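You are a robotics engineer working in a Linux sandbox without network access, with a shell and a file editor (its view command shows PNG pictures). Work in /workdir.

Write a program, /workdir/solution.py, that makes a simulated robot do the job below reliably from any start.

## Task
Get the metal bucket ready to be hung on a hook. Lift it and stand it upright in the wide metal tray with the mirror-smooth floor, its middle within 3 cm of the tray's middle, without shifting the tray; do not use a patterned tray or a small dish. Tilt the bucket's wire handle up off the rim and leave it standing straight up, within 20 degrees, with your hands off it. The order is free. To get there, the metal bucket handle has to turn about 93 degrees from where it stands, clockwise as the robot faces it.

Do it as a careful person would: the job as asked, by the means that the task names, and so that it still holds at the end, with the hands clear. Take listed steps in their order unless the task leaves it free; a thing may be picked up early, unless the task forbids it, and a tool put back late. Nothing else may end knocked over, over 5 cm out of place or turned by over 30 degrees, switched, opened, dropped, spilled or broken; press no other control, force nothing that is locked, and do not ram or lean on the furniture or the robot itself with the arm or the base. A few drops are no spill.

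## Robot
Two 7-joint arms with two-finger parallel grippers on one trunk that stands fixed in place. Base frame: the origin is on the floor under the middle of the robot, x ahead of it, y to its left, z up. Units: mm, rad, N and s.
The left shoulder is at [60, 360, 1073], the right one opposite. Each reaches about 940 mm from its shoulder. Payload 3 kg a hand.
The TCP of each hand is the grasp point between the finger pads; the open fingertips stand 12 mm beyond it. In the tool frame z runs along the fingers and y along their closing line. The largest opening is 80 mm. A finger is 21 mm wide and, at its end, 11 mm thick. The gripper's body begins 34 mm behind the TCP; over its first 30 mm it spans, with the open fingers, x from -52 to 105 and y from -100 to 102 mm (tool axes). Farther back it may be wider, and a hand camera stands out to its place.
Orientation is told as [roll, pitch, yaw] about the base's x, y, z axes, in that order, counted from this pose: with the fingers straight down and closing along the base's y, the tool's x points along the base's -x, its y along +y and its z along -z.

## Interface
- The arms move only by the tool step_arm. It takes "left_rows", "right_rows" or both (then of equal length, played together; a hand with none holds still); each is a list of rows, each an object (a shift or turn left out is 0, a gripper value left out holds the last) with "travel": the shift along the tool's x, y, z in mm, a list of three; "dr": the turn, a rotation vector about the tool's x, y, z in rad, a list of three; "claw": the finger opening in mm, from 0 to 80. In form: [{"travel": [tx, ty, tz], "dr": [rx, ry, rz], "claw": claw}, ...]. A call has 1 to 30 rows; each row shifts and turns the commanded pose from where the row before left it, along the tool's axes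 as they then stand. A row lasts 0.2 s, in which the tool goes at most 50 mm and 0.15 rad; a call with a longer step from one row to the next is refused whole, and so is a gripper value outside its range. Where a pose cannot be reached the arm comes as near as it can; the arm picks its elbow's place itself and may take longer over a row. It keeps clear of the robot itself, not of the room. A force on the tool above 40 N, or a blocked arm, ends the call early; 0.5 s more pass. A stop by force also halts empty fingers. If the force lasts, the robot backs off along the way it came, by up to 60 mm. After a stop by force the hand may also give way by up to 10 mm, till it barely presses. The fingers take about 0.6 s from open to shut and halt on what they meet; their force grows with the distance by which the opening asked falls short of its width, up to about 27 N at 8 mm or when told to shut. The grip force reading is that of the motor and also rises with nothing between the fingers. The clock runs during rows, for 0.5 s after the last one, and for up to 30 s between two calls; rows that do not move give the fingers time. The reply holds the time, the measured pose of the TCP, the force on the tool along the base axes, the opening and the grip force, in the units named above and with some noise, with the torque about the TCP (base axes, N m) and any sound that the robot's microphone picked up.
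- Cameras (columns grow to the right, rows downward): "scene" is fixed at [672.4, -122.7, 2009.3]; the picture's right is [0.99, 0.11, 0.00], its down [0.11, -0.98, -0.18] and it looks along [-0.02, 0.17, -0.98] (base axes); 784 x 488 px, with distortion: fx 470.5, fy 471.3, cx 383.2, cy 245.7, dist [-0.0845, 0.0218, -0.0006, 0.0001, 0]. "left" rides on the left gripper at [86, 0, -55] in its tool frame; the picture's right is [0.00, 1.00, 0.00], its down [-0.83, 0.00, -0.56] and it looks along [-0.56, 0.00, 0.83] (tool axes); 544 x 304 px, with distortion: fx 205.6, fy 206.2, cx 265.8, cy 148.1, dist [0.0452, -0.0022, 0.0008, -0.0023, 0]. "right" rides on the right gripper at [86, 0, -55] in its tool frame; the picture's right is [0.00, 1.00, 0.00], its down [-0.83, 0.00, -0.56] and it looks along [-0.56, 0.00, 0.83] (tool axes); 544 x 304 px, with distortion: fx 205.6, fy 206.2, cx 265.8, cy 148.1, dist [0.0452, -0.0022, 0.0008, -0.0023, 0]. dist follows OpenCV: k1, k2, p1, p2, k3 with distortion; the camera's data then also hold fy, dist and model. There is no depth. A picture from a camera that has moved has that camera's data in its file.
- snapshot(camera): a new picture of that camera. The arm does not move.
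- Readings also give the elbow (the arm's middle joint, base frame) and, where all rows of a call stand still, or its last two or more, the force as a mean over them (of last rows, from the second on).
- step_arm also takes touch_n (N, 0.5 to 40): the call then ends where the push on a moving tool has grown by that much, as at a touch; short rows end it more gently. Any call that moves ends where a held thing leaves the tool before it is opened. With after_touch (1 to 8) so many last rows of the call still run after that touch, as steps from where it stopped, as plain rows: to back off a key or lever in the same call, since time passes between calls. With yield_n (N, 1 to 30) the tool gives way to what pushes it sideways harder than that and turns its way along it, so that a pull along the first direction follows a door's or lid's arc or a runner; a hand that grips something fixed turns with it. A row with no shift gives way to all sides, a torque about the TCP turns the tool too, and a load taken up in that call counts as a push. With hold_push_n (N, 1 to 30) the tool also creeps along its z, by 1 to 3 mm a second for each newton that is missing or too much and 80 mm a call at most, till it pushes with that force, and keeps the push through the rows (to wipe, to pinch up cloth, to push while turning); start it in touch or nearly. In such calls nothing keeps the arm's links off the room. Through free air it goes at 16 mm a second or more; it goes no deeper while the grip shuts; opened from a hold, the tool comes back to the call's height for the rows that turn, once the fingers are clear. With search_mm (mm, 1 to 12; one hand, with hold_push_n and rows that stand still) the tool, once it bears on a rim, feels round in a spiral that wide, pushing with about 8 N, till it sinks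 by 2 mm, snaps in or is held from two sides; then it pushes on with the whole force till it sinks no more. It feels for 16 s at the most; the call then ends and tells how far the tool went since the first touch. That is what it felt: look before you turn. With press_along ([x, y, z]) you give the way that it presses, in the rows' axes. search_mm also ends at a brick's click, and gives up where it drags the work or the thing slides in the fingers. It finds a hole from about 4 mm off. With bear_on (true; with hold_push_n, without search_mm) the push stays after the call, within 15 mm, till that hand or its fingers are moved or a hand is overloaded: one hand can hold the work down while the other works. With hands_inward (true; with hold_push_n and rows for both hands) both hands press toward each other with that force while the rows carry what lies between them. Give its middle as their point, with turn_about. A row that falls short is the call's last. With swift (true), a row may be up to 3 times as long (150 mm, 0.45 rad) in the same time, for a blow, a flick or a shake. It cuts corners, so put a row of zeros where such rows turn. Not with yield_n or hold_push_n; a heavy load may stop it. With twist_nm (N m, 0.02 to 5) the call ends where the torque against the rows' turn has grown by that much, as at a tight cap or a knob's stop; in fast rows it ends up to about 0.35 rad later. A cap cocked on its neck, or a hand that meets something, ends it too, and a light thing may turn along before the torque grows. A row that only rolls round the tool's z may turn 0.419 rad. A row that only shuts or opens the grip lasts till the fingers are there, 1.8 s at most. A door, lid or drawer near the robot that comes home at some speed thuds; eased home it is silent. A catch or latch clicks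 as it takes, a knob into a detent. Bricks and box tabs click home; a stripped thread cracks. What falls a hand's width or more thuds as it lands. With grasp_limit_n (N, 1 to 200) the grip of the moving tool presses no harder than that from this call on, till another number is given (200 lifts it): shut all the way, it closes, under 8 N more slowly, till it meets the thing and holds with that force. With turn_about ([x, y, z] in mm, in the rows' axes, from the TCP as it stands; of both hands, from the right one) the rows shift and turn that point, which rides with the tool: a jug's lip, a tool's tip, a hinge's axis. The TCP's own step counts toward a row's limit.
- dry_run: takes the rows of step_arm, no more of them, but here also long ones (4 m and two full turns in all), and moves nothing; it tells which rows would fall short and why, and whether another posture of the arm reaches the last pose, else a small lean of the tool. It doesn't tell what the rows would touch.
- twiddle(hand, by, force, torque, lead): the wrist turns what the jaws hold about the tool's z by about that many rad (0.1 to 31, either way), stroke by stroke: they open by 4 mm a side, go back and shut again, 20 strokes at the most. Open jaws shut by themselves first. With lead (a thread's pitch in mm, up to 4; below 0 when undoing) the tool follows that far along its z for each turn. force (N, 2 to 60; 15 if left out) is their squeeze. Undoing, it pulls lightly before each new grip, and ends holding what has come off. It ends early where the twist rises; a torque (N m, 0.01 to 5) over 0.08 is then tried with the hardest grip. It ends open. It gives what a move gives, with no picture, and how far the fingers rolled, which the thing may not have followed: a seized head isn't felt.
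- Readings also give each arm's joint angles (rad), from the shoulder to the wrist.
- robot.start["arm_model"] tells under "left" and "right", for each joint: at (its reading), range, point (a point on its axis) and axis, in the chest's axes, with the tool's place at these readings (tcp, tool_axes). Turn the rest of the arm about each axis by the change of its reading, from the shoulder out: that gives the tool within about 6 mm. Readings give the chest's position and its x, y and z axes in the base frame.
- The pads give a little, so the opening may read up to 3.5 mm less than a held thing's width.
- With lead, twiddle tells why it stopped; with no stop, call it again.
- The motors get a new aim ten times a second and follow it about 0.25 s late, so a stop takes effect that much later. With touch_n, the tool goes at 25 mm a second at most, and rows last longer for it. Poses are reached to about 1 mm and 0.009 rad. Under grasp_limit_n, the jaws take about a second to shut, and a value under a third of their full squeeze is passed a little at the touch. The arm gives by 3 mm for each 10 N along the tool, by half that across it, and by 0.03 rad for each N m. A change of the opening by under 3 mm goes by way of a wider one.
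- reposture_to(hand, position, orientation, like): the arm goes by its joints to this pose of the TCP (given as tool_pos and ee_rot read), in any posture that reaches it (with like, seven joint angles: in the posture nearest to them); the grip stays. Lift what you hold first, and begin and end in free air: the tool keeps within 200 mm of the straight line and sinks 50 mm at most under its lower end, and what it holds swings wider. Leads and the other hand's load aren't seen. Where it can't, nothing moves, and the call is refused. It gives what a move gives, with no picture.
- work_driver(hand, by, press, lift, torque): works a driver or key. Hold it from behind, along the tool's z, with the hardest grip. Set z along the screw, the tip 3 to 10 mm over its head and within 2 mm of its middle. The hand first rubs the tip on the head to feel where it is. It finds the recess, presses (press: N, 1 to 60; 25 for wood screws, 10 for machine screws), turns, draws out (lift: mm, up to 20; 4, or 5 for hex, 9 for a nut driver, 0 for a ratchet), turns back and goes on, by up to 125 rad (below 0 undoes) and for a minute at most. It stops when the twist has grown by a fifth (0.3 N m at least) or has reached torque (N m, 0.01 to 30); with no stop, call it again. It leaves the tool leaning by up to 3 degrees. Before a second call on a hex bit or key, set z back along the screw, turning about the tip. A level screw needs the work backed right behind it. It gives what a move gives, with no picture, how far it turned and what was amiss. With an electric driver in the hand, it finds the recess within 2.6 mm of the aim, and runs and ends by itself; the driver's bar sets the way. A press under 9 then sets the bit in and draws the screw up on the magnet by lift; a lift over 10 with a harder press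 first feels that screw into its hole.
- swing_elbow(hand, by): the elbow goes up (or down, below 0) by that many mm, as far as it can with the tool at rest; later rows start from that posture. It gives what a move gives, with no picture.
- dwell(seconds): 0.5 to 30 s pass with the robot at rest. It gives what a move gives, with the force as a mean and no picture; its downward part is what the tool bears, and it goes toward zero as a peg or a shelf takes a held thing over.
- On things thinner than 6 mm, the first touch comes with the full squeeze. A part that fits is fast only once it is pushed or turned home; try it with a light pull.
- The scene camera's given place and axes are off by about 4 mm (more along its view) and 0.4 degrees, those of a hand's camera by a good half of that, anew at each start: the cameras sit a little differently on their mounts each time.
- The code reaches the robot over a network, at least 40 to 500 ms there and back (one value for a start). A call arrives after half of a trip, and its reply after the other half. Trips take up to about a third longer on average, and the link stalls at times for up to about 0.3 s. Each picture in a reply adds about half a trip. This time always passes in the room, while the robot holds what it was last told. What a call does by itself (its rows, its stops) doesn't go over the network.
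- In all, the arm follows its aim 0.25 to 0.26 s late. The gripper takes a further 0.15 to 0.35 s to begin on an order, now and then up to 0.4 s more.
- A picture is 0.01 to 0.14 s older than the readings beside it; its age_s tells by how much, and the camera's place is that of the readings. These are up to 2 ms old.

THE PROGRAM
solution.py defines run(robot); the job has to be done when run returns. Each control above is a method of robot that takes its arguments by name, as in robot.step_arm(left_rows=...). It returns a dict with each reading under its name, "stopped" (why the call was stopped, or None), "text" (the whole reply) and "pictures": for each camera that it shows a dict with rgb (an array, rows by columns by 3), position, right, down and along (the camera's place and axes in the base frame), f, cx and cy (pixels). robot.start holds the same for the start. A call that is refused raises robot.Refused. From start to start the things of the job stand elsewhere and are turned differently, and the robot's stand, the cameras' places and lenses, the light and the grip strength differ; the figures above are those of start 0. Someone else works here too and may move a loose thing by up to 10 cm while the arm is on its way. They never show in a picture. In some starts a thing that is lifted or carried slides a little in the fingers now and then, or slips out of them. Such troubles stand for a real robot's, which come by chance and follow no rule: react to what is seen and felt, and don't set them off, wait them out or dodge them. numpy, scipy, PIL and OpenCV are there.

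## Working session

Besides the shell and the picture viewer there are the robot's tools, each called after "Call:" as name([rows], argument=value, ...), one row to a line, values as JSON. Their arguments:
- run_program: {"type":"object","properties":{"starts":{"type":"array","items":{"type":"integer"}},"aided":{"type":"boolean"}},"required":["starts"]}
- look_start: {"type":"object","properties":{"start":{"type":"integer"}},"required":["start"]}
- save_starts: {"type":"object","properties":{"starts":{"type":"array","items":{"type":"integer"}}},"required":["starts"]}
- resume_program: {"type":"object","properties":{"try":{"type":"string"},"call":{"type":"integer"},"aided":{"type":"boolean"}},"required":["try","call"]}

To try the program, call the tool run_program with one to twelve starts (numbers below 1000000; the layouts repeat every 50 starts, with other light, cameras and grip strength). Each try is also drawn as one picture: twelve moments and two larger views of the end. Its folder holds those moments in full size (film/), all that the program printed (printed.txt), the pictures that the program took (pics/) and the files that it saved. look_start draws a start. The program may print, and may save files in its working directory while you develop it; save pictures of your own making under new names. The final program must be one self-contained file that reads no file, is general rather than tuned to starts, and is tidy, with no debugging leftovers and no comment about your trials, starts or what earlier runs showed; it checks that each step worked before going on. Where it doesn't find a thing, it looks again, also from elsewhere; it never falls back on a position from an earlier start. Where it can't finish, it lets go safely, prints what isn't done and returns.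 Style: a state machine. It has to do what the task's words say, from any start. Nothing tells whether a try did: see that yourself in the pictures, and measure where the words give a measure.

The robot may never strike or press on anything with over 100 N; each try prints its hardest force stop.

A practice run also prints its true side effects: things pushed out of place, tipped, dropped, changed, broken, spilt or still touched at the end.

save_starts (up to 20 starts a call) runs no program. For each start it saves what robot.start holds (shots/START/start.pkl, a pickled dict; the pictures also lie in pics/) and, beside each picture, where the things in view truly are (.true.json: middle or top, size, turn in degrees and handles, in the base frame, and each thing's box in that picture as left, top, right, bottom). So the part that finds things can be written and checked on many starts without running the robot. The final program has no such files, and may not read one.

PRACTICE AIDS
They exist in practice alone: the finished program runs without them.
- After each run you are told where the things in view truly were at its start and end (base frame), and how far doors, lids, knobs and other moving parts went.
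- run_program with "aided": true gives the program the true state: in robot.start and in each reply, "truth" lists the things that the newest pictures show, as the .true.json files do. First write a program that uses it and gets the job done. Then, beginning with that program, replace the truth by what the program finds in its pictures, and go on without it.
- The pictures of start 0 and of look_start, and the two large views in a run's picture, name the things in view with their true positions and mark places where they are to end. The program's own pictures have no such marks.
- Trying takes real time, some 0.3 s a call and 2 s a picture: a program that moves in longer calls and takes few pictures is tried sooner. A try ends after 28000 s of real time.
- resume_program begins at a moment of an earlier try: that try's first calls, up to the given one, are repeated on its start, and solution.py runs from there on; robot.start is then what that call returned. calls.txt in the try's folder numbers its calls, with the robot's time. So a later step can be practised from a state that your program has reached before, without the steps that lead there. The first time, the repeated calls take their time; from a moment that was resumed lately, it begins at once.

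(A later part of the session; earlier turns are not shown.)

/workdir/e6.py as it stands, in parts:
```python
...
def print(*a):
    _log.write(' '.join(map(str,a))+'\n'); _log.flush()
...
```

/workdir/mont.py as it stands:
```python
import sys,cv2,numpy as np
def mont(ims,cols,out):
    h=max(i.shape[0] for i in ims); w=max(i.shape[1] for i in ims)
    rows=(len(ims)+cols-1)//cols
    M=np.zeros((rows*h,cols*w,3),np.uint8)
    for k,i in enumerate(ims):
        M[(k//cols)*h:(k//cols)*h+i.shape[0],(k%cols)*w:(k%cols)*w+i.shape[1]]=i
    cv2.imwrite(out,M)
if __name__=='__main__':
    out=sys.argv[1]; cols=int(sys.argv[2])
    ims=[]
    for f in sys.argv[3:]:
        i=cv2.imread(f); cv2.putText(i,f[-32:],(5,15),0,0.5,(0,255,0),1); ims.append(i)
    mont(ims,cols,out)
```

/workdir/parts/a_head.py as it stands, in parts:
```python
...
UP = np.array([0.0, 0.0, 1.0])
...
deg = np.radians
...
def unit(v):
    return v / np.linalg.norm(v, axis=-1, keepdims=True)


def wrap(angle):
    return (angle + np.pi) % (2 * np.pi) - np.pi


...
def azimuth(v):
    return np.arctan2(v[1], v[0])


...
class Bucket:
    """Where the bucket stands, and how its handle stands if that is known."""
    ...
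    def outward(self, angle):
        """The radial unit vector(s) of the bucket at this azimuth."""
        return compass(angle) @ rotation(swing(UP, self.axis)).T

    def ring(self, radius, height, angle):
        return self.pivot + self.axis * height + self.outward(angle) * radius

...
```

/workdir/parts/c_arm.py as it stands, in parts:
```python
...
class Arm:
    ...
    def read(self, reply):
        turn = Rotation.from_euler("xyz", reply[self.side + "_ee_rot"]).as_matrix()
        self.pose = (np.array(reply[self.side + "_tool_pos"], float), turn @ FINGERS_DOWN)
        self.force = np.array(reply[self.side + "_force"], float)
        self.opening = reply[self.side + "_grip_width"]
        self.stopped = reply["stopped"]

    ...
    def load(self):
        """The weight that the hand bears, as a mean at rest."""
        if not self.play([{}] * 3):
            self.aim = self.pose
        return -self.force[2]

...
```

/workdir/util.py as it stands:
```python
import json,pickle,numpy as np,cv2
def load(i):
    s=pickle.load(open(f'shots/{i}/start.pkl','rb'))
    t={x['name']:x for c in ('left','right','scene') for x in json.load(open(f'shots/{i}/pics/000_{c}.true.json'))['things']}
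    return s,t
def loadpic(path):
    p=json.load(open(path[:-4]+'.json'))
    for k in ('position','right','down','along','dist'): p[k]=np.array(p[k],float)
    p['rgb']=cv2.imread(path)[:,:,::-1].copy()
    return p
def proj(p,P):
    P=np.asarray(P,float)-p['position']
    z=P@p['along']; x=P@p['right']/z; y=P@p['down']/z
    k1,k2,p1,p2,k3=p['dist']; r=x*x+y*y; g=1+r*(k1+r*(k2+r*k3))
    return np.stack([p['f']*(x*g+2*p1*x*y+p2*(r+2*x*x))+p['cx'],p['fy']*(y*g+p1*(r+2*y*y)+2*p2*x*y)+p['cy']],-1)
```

```bash
cd /workdir && for s in 10 11 12 13 14 16; do echo "=== $s"; grep -E "^(start|inspect|turn |prepinch|drag|turned|prescoop|top|w |lift|offset|carry|final)" runs/010_start$s/log.txt | cut -c1-120; done
```

```text
=== 10
start pivot [691.0, 180.0, 990.0] tilt 0 facing 56 now 93.0 tray [800.0, -244.0, 765.0] 0
inspect pivot [691.0, 180.0, 990.0] tilt 0 facing 56 now 93.0 tray [800.0, -244.0, 765.0] 0
turn 176.0 f 0.75 psi 80.0 slack 110 [723.  54. 990.]
prepinch pivot [691.0, 180.0, 990.0] tilt 0 facing 56 now 93.0 tray [800.0, -244.0, 765.0] 0
w 9.2
drag True None 8.4 [-1.   0.5  0.2]
turned pivot [716.0, 59.0, 990.0] tilt 0 facing -168 now 93.0 tray [800.0, -244.0, 765.0] 0
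inspect pivot [716.0, 59.0, 990.0] tilt 0 facing -168 now 93.0 tray [800.0, -244.0, 765.0] 0
turn 41.0 f 1 psi 140.0 slack 202 [716.  59. 990.]
prepinch pivot [716.0, 59.0, 990.0] tilt 0 facing -168 now 93.0 tray [800.0, -244.0, 765.0] 0
w 10.4
drag True None 11.8 [-0.4 -0.7 -4.7]
turned pivot [713.0, 44.0, 990.0] tilt 0 facing -135 now 93.0 tray [800.0, -244.0, 765.0] 0
inspect pivot [713.0, 44.0, 990.0] tilt 0 facing -135 now 93.0 tray [800.0, -244.0, 765.0] 0
prescoop pivot [713.0, 44.0, 990.0] tilt 0 facing -135 now 93.0 tray [800.0, -244.0, 765.0] 0
top pivot [713.0, 44.0, 990.0] tilt 0 facing -135 now -0.8 tray [800.0, -244.0, 765.0] 0
w 5.1 [ 0.6 -0.1 -3.9]
lift True None 5.2 10.7
offset [  -2.   -2. -384.]
carry True None 5.2 9.2
offset [  -1.   -1. -385.]
final pivot [801.0, -244.0, 995.0] tilt 0 facing -146 now 0.3 tray [800.0, -244.0, 765.0] 0
=== 11
start pivot [758.0, 295.0, 990.0] tilt 0 facing 176 now 93.0 tray [770.0, -200.0, 765.0] 0
inspect pivot [758.0, 295.0, 990.0] tilt 0 facing 176 now 93.0 tray [770.0, -200.0, 765.0] 0
turn 58.0 f 1 psi 130.0 slack 175 [763. 105. 990.]
prepinch pivot [758.0, 295.0, 990.0] tilt 0 facing 176 now 93.0 tray [770.0, -200.0, 765.0] 0
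w 8.7
drag True None 8.5 [-2.5  1.6 -0.3]
turned pivot [762.0, 96.0, 990.0] tilt 0 facing -131 now 93.0 tray [770.0, -200.0, 765.0] 0
inspect pivot [762.0, 96.0, 990.0] tilt 0 facing -131 now 93.0 tray [770.0, -200.0, 765.0] 0
prescoop pivot [762.0, 96.0, 990.0] tilt 0 facing -131 now 93.0 tray [770.0, -200.0, 765.0] 0
top pivot [762.0, 96.0, 990.0] tilt 0 facing -131 now -1.6 tray [770.0, -200.0, 765.0] 0
w 4.8 [ 0.4 -0.3 -3.3]
lift True None 4.8 9.5
offset [  -2.   -4. -384.]
carry True None 4.8 9.9
offset [  -2.   -2. -384.]
final pivot [772.0, -199.0, 995.0] tilt 0 facing -142 now 0.2 tray [770.0, -200.0, 765.0] 0
=== 12
start pivot [820.0, 142.0, 993.0] tilt 2 facing 109 now 93.0 tray [801.0, -289.0, 765.0] 0
inspect pivot [820.0, 142.0, 993.0] tilt 2 facing 109 now 93.0 tray [801.0, -289.0, 765.0] 0
turn 117.0 f 1 psi 100.0 slack 18 [814.  17. 993.]
prepinch pivot [820.0, 142.0, 993.0] tilt 2 facing 109 now 93.0 tray [801.0, -289.0, 765.0] 0
w 10.3
drag True None 10.3 [-0.2  1.1 -1.7]
turned pivot [815.0, 16.0, 993.0] tilt 1 facing -135 now 93.0 tray [801.0, -289.0, 765.0] 0
inspect pivot [815.0, 16.0, 993.0] tilt 1 facing -135 now 93.0 tray [801.0, -289.0, 765.0] 0
turn 1.0 f 1 psi 160.0 slack 116 [815.  16. 993.]
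prepinch pivot [815.0, 16.0, 993.0] tilt 1 facing -135 now 93.0 tray [801.0, -289.0, 765.0] 0
w 8.3
drag True None 8.3 [0.2 3.7 1.1]
turned pivot [809.0, 7.0, 992.0] tilt 1 facing -139 now 93.0 tray [801.0, -289.0, 765.0] 0
inspect pivot [809.0, 7.0, 992.0] tilt 1 facing -139 now 93.0 tray [801.0, -289.0, 765.0] 0
prescoop pivot [809.0, 7.0, 992.0] tilt 1 facing -139 now 93.0 tray [801.0, -289.0, 765.0] 0
top pivot [809.0, 7.0, 992.0] tilt 1 facing -139 now -0.3 tray [801.0, -289.0, 765.0] 0
w 5.1 [ 0.3 -1.1 -5.2]
lift True None 5.0 10.0
offset [  -7.    2. -384.]
carry True None 5.0 10.9
offset [  -8.    3. -383.]
final pivot [803.0, -289.0, 995.0] tilt 0 facing -150 now 0.6 tray [801.0, -289.0, 765.0] 0
=== 13
start pivot [797.0, 92.0, 992.0] tilt 1 facing -7 now 93.0 tray [765.0, -224.0, 765.0] 0
inspect pivot [797.0, 92.0, 992.0] tilt 1 facing -7 now 93.0 tray [765.0, -224.0, 765.0] 0
turn -122.0 f 1 psi 220.0 slack 58 [796.  82. 992.]
prepinch pivot [797.0, 92.0, 992.0] tilt 1 facing -7 now 93.0 tray [765.0, -224.0, 765.0] 0
w 9.6
drag True None 9.5 [-1.2 -0.5  1.2]
turned pivot [813.0, 86.0, 993.0] tilt 2 facing -121 now 93.0 tray [765.0, -224.0, 765.0] 0
inspect pivot [813.0, 86.0, 993.0] tilt 2 facing -121 now 93.0 tray [765.0, -224.0, 765.0] 0
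turn -8.0 f 1 psi 170.0 slack 141 [812.  81. 993.]
prepinch pivot [813.0, 86.0, 993.0] tilt 2 facing -121 now 93.0 tray [765.0, -224.0, 765.0] 0
w 10.2
drag True None 10.2 [-0.3  0.5  0.3]
turned pivot [811.0, 80.0, 993.0] tilt 1 facing -131 now 93.0 tray [765.0, -224.0, 765.0] 0
inspect pivot [811.0, 80.0, 993.0] tilt 1 facing -131 now 93.0 tray [765.0, -224.0, 765.0] 0
turn 1.0 f 1 psi 160.0 slack 144 [811.  80. 993.]
prepinch pivot [811.0, 80.0, 993.0] tilt 1 facing -131 now 93.0 tray [765.0, -224.0, 765.0] 0
w 10.3
drag True None 10.3 [0.7 2.5 4.2]
turned pivot [809.0, 80.0, 993.0] tilt 1 facing -131 now 93.0 tray [765.0, -224.0, 765.0] 0
inspect pivot [809.0, 80.0, 993.0] tilt 1 facing -131 now 93.0 tray [765.0, -224.0, 765.0] 0
turn 1.0 f 1 psi 160.0 slack 145 [809.  80. 993.]
prepinch pivot [809.0, 80.0, 993.0] tilt 1 facing -131 now 93.0 tray [765.0, -224.0, 765.0] 0
w 10.2
drag True None 10.2 [2.5 2.4 2.3]
turned pivot [807.0, 80.0, 993.0] tilt 1 facing -131 now 93.0 tray [765.0, -224.0, 765.0] 0
inspect pivot [807.0, 80.0, 993.0] tilt 1 facing -131 now 93.0 tray [765.0, -224.0, 765.0] 0
turn 2.0 f 1 psi 160.0 slack 147 [807.  80. 993.]
prepinch pivot [807.0, 80.0, 993.0] tilt 1 facing -131 now 93.0 tray [765.0, -224.0, 765.0] 0
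w 10.1
drag True None 10.1 [-0.8  2.9  5.5]
turned pivot [803.0, 79.0, 993.0] tilt 1 facing -131 now 93.0 tray [765.0, -224.0, 765.0] 0
prescoop pivot [803.0, 79.0, 993.0] tilt 1 facing -131 now 93.0 tray [765.0, -224.0, 765.0] 0
top pivot [803.0, 80.0, 992.0] tilt 1 facing -131 now -0.9 tray [765.0, -224.0, 765.0] 0
w 5.0 [ 0.4 -0.7 -3.6]
lift True None 5.0 10.0
offset [  -3.   -3. -384.]
carry True None 5.0 9.8
offset [  -5.   -2. -384.]
final pivot [767.0, -222.0, 995.0] tilt 0 facing -144 now 0.6 tray [765.0, -224.0, 765.0] 0
=== 14
start pivot [632.0, 244.0, 990.0] tilt 0 facing -142 now 93.0 tray [604.0, -213.0, 765.0] 0
inspect pivot [632.0, 244.0, 990.0] tilt 0 facing -142 now 93.0 tray [604.0, -213.0, 765.0] 0
prescoop pivot [632.0, 244.0, 990.0] tilt 0 facing -142 now 93.0 tray [604.0, -213.0, 765.0] 0
top pivot [632.0, 244.0, 990.0] tilt 0 facing -142 now -1.0 tray [604.0, -213.0, 765.0] 0
w 5.1 [ -1.    0.5 -10. ]
lift True None 5.1 9.0
offset [  -4.   -3. -384.]
carry True None 5.1 10.1
offset [  -2.    1. -384.]
final pivot [604.0, -213.0, 995.0] tilt 0 facing -140 now 0.9 tray [604.0, -213.0, 765.0] 0
=== 16
start pivot [807.0, 8.0, 994.0] tilt 1 facing 87 now 93.0 tray [668.0, -281.0, 765.0] 0
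inspect pivot [807.0, 8.0, 994.0] tilt 1 facing 87 now 93.0 tray [668.0, -281.0, 765.0] 0
turn 139.0 f 0.75 psi 100.0 slack 36 [800.  -6. 994.]
prepinch pivot [807.0, 8.0, 994.0] tilt 1 facing 87 now 93.0 tray [668.0, -281.0, 765.0] 0
w 9.2
drag True None 8.8 [ 0.8 -1.3  0.5]
turned pivot [798.0, -20.0, 993.0] tilt 2 facing -176 now 93.0 tray [668.0, -281.0, 765.0] 0
inspect pivot [798.0, -20.0, 993.0] tilt 2 facing -176 now 93.0 tray [668.0, -281.0, 765.0] 0
turn 41.0 f 1 psi 130.0 slack 100 [798. -20. 993.]
prepinch pivot [798.0, -20.0, 993.0] tilt 2 facing -176 now 93.0 tray [668.0, -281.0, 765.0] 0
w 8.6
drag True None 8.5 [ 0.7 -0.4 -0.5]
turned pivot [798.0, -9.0, 993.0] tilt 1 facing -130 now 93.0 tray [668.0, -281.0, 765.0] 0
inspect pivot [798.0, -9.0, 993.0] tilt 1 facing -130 now 93.0 tray [668.0, -281.0, 765.0] 0
prescoop pivot [798.0, -9.0, 993.0] tilt 1 facing -130 now 93.0 tray [668.0, -281.0, 765.0] 0
top pivot [800.0, -9.0, 994.0] tilt 1 facing -130 now -0.3 tray [668.0, -281.0, 765.0] 0
w 5.0 [-0.1 -0.5 -4.2]
lift True None 5.0 9.4
offset [   1.   -2. -384.]
carry True None 5.0 10.0
offset [  -1.   -1. -385.]
final pivot [668.0, -280.0, 995.0] tilt 0 facing -147 now 0.4 tray [668.0, -281.0, 765.0] 0
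```

```bash
cd /workdir && ls runs/010_start7 runs/010_start7/pics | head -70; cat runs/010_start7/printed.txt | head -30; ls runs/010_start7/film
```

```text
runs/010_start7:
calls.txt
film
film.png
log.txt
pics
printed.txt
rec.pkl
solution.py

runs/010_start7/pics:
000_left.json
000_left.png
000_right.json
000_right.png
000_scene.json
000_scene.png
003_left.json
003_left.png
007_right.json
007_right.png
008_scene.json
008_scene.png
014_left.json
014_left.png
023_left.json
023_left.png
027_left.json
027_left.png
030_right.json
030_right.png
031_scene.json
031_scene.png
037_left.json
037_left.png
046_left.json
046_left.png
049_left.json
049_left.png
053_right.json
053_right.png
054_scene.json
054_scene.png
060_left.json
060_left.png
068_left.json
068_left.png
072_left.json
072_left.png
076_right.json
076_right.png
077_scene.json
077_scene.png
083_left.json
083_left.png
091_left.json
091_left.png
095_left.json
095_left.png
099_right.json
099_right.png
100_scene.json
100_scene.png
106_left.json
106_left.png
114_left.json
114_left.png
120_right.json
120_right.png
123_right.json
00_0s.png
01_11s.png
02_31s.png
03_49s.png
04_64s.png
05_82s.png
06_101s.png
07_113s.png
08_134s.png
09_160s.png
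10_177s.png
11_193s.png
```

```bash
cd /workdir && cat > recs.py <<'E'
import pickle,glob,numpy as np,cv2
from mont import mont
def items(run): return pickle.load(open(f'runs/{run}/rec.pkl','rb'))
RUNS=[p.split('/')[1] for p in sorted(glob.glob('runs/0*/rec.pkl'))]
def bgr(pic,S=1,g=0.8):
    i=pic['rgb'][:,:,::-1].copy()
    if S!=1: i=cv2.resize(i,None,fx=S,fy=S,interpolation=cv2.INTER_CUBIC)
    return (255*(i/255.)**g).astype(np.uint8)
def lab(i,t): cv2.putText(i,t,(5,15),0,0.5,(0,255,0),1); return i
E
python3 - <<'E'
from recs import *
it=items('010_start5')
print(it[0]['pic'].keys(), it[0]['keys'])
print({k:v for k,v in it[0]['pic'].items() if k!='rgb'})
mont([lab(bgr(x['pic']),x['cam']+' '+x['tag']) for x in it if x['cam']!='scene'],3,'v/a.png')
E
```

```text
dict_keys(['position', 'right', 'down', 'along', 'f', 'cx', 'cy', 'fy', 'dist', 'model', 'age_s', 'rgb']) ['stopped', 'text', 'taken', 'truth', 'pictures']
{'position': array([ 548.9,  367.1, 1247.5]), 'right': array([ 0.707 ,  0.7072, -0.005 ]), 'down': array([ 0.4811, -0.4758,  0.7364]), 'along': array([ 0.5183, -0.523 , -0.6766]), 'f': 205.6, 'cx': 265.8, 'cy': 148.1, 'fy': 206.2, 'dist': array([ 0.0452, -0.0022,  0.0008, -0.0023,  0.    ]), 'model': 'radial', 'age_s': 0.025}
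```

View /workdir/v/a.png

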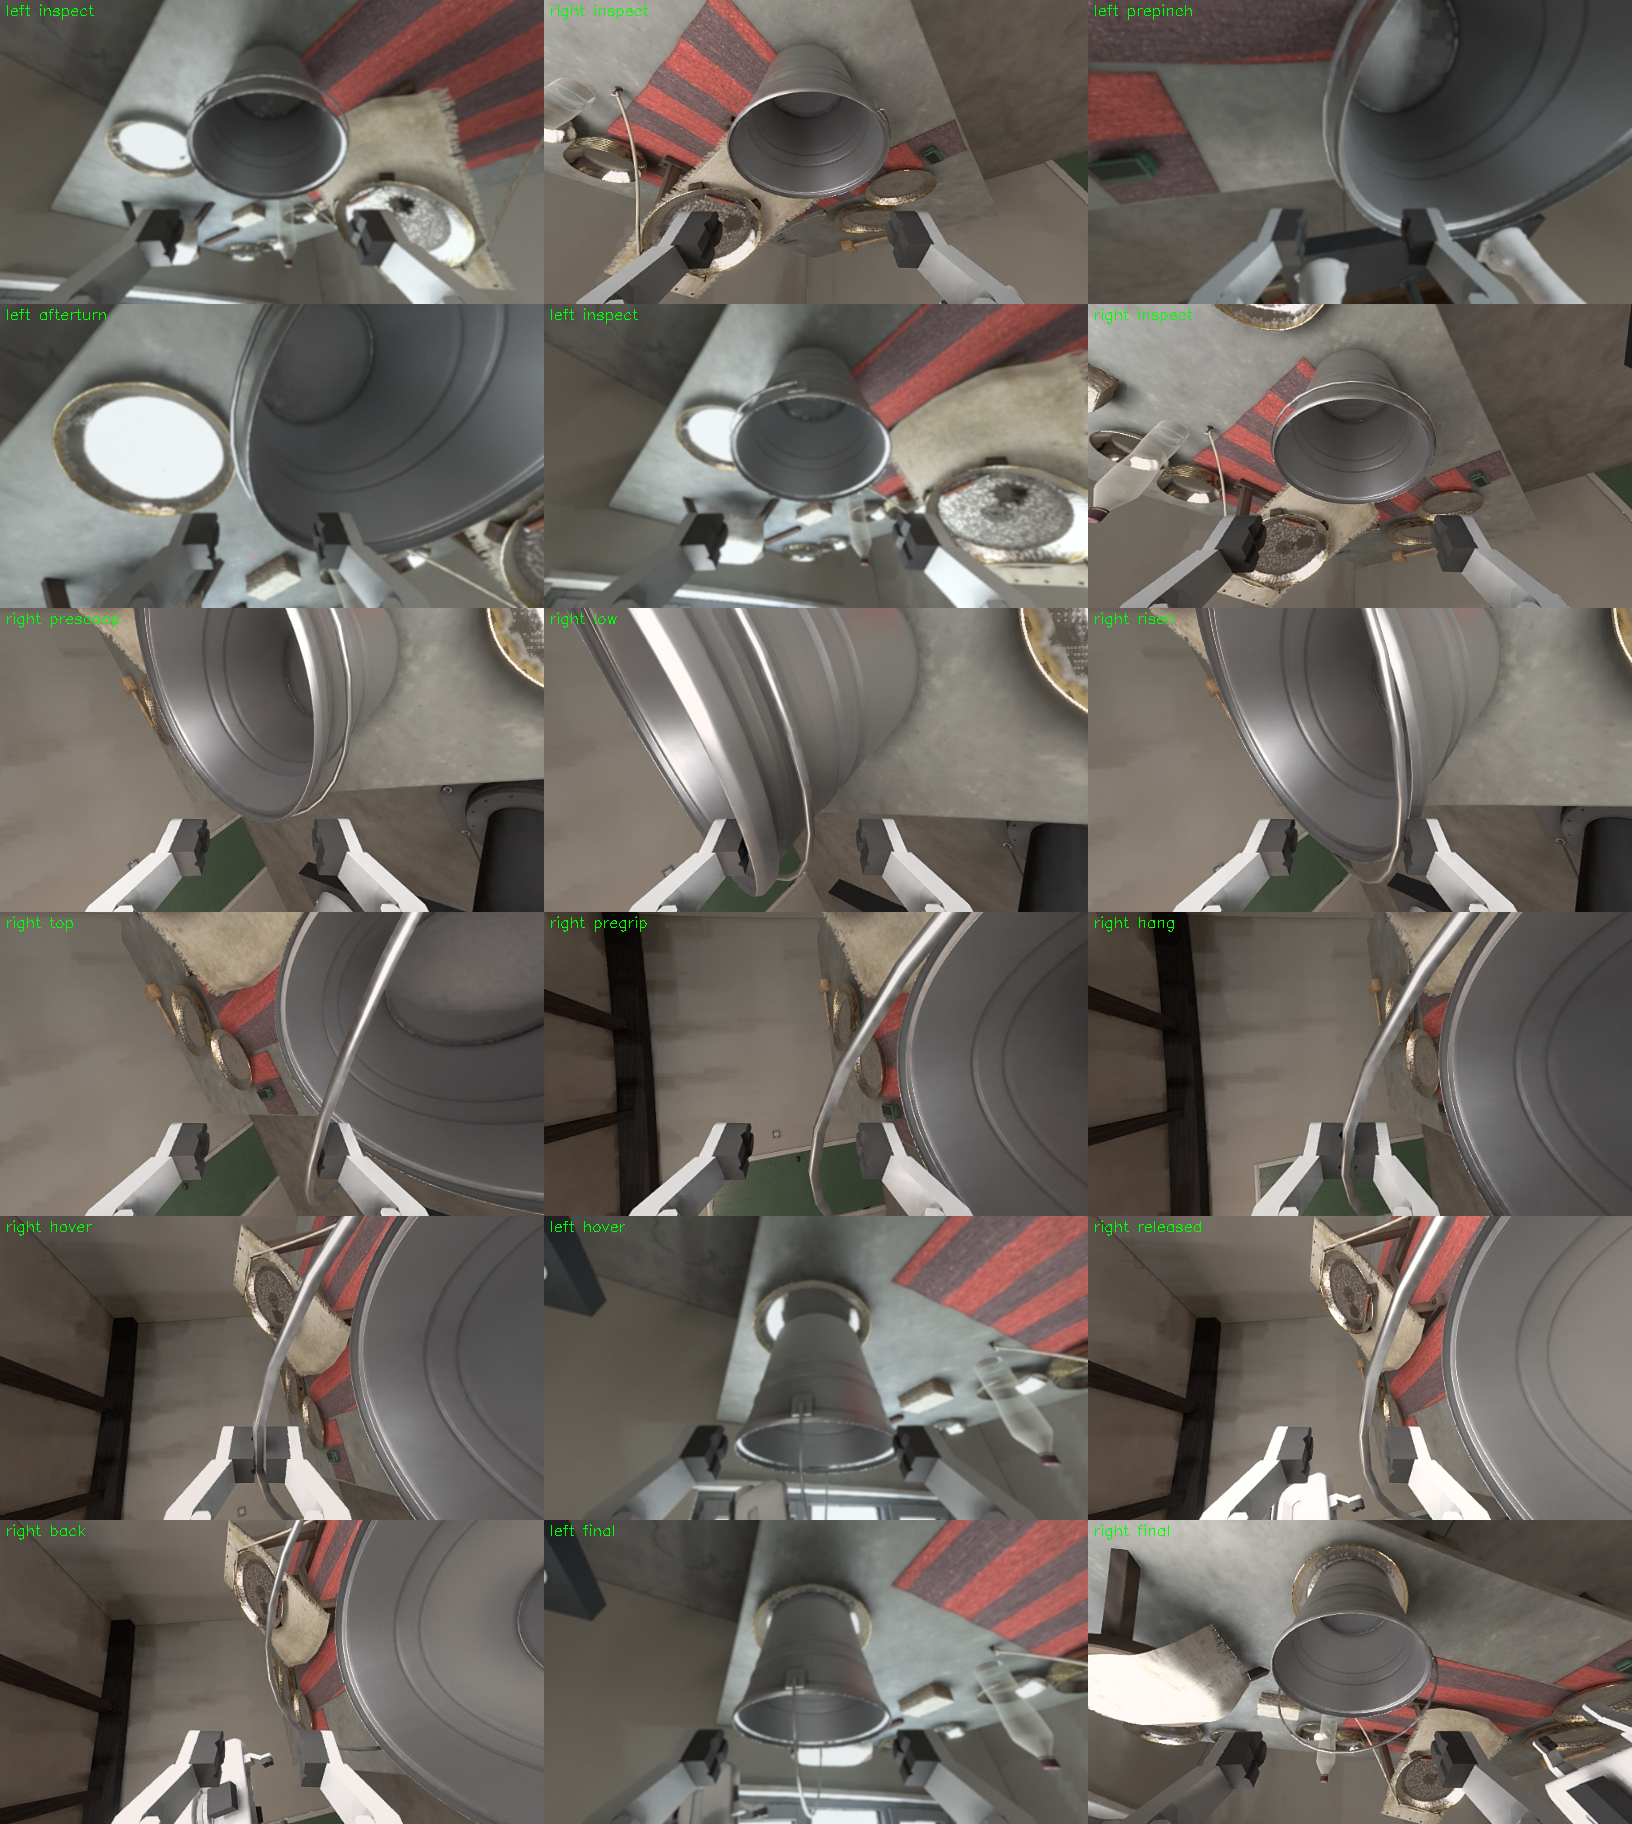

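```bash
cd /workdir && python3 - <<'E'
from recs import *
ims=[]
for r in RUNS:
    it=items(r)
    x=[x for x in it if x['tag']=='inspect' and x['cam']!='scene'][:2]
    for y in x:
        H=y['truth']['metal bucket handle']; f=np.degrees(np.arctan2(H['axis'][1],H['axis'][0]))-90
        ims.append(lab(bgr(y['pic'],1.5)[30:380,190:620].copy(),f"{r[4:]} {y['cam']} f={(f+180)%360-180:.0f}"))
mont(ims[:16],4,'v/a.png'); mont(ims[16:],4,'v/b.png')
E
```

```text
(no output)
```

View /workdir/v/a.png

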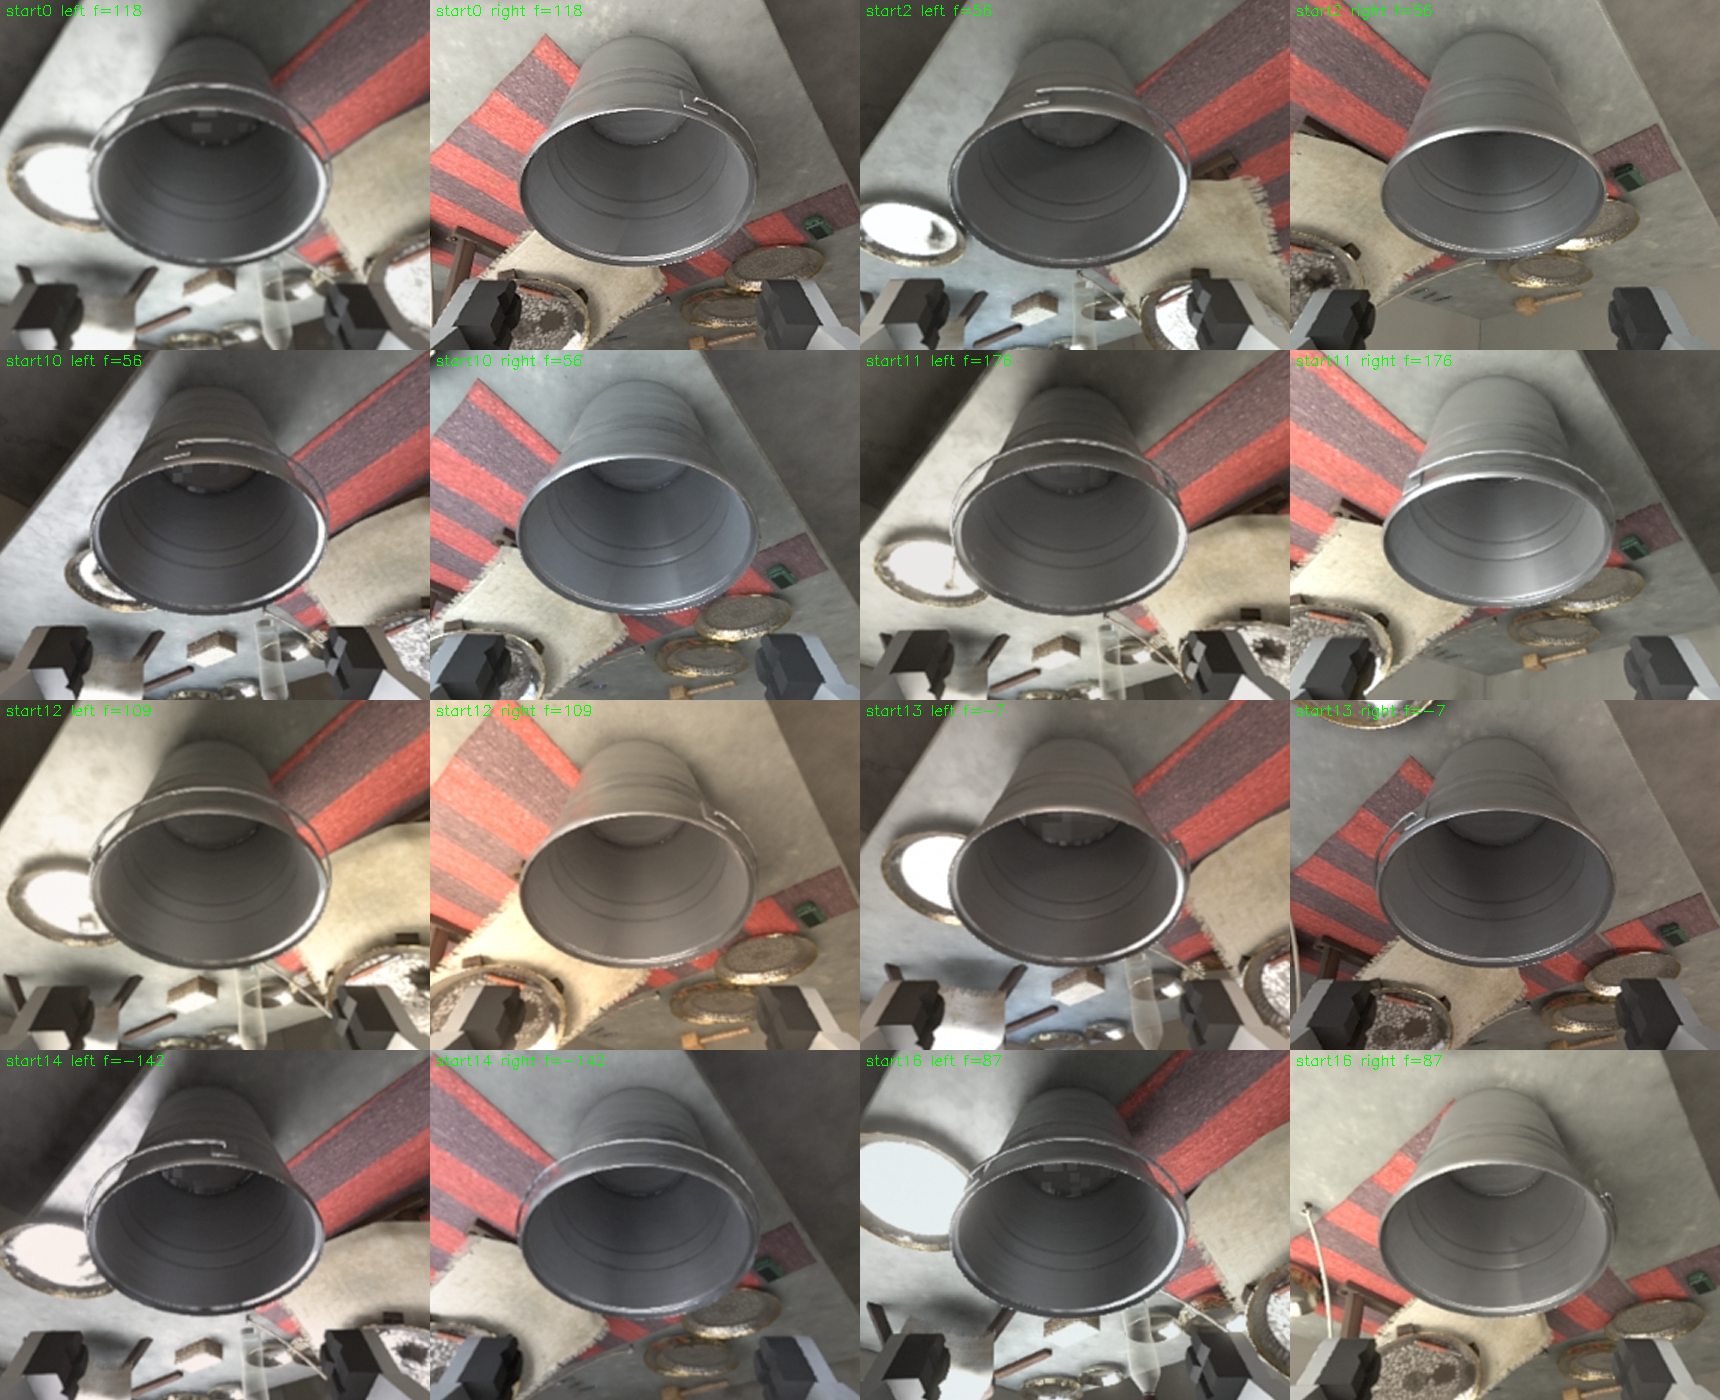

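```bash
cd /workdir && cat >> recs.py <<'E'
exec(open('parts/a_head.py').read())
from util import proj,load
def truth_bucket(t):
    H=t['metal bucket handle']; B=t['metal bucket']
    c=np.array(H['pivot']); ax=unit(c-np.array(B['centre'])); hx=np.array(H['axis'])
    if B['tilt']==0: ax=UP.copy()
    return Bucket(c,ax,wrap(azimuth(hx)-np.pi/2),deg(H['now']))
def truth_tray(t): return np.array(t['plain metal tray']['centre'])
E
python3 - <<'E'
from recs import *
def unwrap(pic,b,R,h,span=30):
    az0=azimuth(pic['position']-b.pivot)
    a=az0+deg(np.arange(-180,180,1.))
    P=b.ring(R,h,a); T=b.outward(a+np.pi/2); ray=unit(P-pic['position'])
    n=unit(np.cross(T,ray)); n*=np.sign(((b.outward(a)*n).sum(1)).mean())
    d=np.arange(-span,span+.1,.5)
    uv=proj(pic,P[None]+d[:,None,None]*n[None]).astype(np.float32)
    im=cv2.remap(bgr(pic),uv[...,0],uv[...,1],cv2.INTER_CUBIC)
    for o in (-4.5,4.5): im[int((o+span)*2),::8]=(0,255,0)
    return im
ims=[]
for r in RUNS[:9]:
    it=items(r)
    x=[x for x in it if x['tag']=='inspect'][:3]+[x for x in it if x['tag'] in('prescoop',)][:1]
    for y in x:
        ims.append(lab(unwrap(y['pic'],truth_bucket(y['truth']),136.5,15),r[4:]+y['cam']))
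mont(ims,4,'v/a.png')
E
```

```text
(no output)
```

View /workdir/v/a.png

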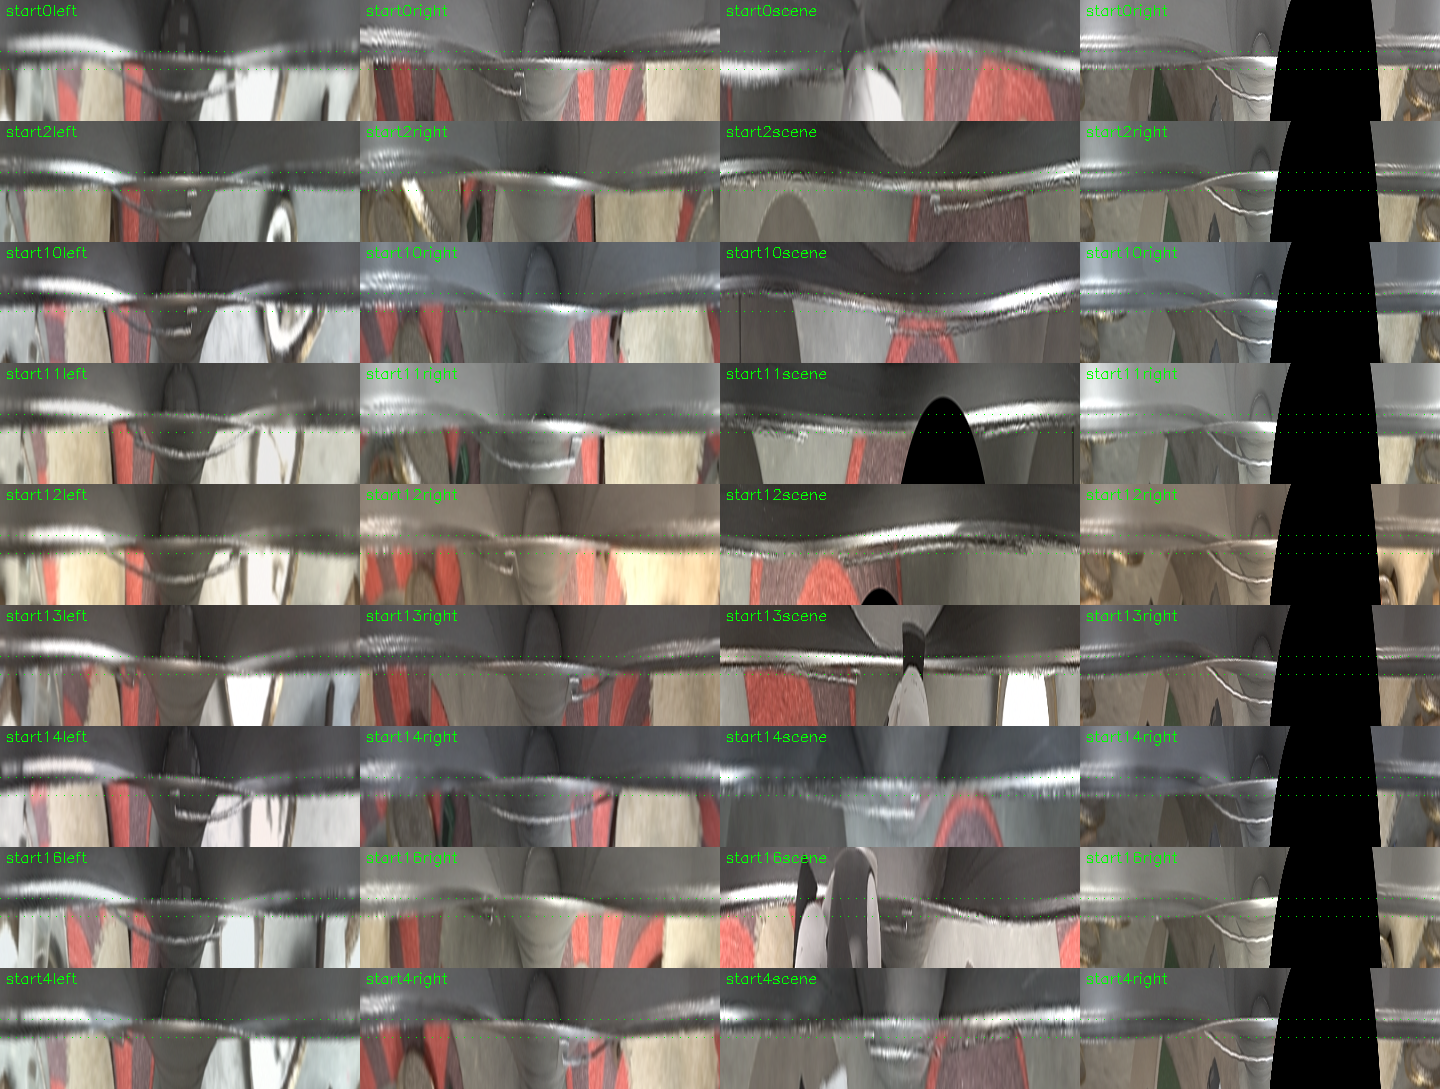

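```bash
cd /workdir && cat > prof.py <<'E'
from recs import *
import sys
def accumulate(get,R,h,span,tags,cams,near=1e9):
    D=np.arange(-span,span+.1,.25); A=np.zeros((len(D),180)); N=np.zeros((len(D),180))+1e-9
    for r in RUNS:
        for y in items(r):
            if y['tag'] not in tags or y['cam'] not in cams: continue
            pic=y['pic']; b=get(y['truth'])
            g=np.log(pic['rgb'].astype(np.float32)+12); g=cv2.GaussianBlur(g,(0,0),.7)
            a=deg(np.arange(0,360,.5)); P=b.ring(R,h,a); T=b.outward(a+np.pi/2); ray=P-pic['position']; dist=np.linalg.norm(ray,axis=1)
            n=unit(np.cross(T,ray)); n*=np.sign(n@b.axis)[:,None]
            phi=np.degrees(np.arctan2(n@b.axis,(n*b.outward(a)).sum(1))).astype(int)%180
            uv=proj(pic,P[None]+D[:,None,None]*n[None]).astype(np.float32)
            ok=(uv[...,0]>2)&(uv[...,0]<541)&(uv[...,1]>2)&(uv[...,1]<205)&(dist<near)
            im=cv2.remap(g,uv[...,0],uv[...,1],cv2.INTER_CUBIC)
            G=np.linalg.norm(np.gradient(im,axis=0),axis=2)*4*dist/205
            G=G/(G+.15)
            for k in range(len(a)):
                A[:,phi[k]]+=G[:,k]*ok[:,k]; N[:,phi[k]]+=ok[:,k]
    return D,A/N
if __name__=='__main__':
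    ims=[]
    for tags,near in ((('inspect','final'),1e9),(('prescoop','prepinch','afterturn','low','top','risen'),260)):
        D,M=accumulate(truth_bucket,138,16,20,tags,('left','right'),near)
        im=cv2.cvtColor(cv2.resize((M/M.max()*255).astype(np.uint8),None,fx=4,fy=4),cv2.COLOR_GRAY2BGR)
        for d in range(-20,21,5): im[min(len(im)-1,int((d+20)*16+2)),::10]=(0,255,0)
        ims.append(im)
        print([(p,D[np.argmax(cv2.GaussianBlur(M,(0,0),2)[:,p])]) for p in range(0,180,10)])
    mont(ims,2,'v/a.png')
E
python3 prof.py
```

```text
[(0, np.float64(0.25)), (10, np.float64(0.5)), (20, np.float64(-1.5)), (30, np.float64(-1.5)), (40, np.float64(0.25)), (50, np.float64(0.75)), (60, np.float64(1.25)), (70, np.float64(-10.25)), (80, np.float64(-20.0)), (90, np.float64(-20.0)), (100, np.float64(-20.0)), (110, np.float64(-0.5)), (120, np.float64(4.25)), (130, np.float64(1.5)), (140, np.float64(3.5)), (150, np.float64(2.0)), (160, np.float64(2.0)), (170, np.float64(2.25))]
[(0, np.float64(2.75)), (10, np.float64(0.0)), (20, np.float64(20.0)), (30, np.float64(-3.0)), (40, np.float64(-4.5)), (50, np.float64(-17.5)), (60, np.float64(-18.5)), (70, np.float64(-20.0)), (80, np.float64(-20.0)), (90, np.float64(-20.0)), (100, np.float64(17.25)), (110, np.float64(16.75)), (120, np.float64(-20.0)), (130, np.float64(-20.0)), (140, np.float64(-17.5)), (150, np.float64(3.75)), (160, np.float64(-11.0)), (170, np.float64(2.0))]
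```

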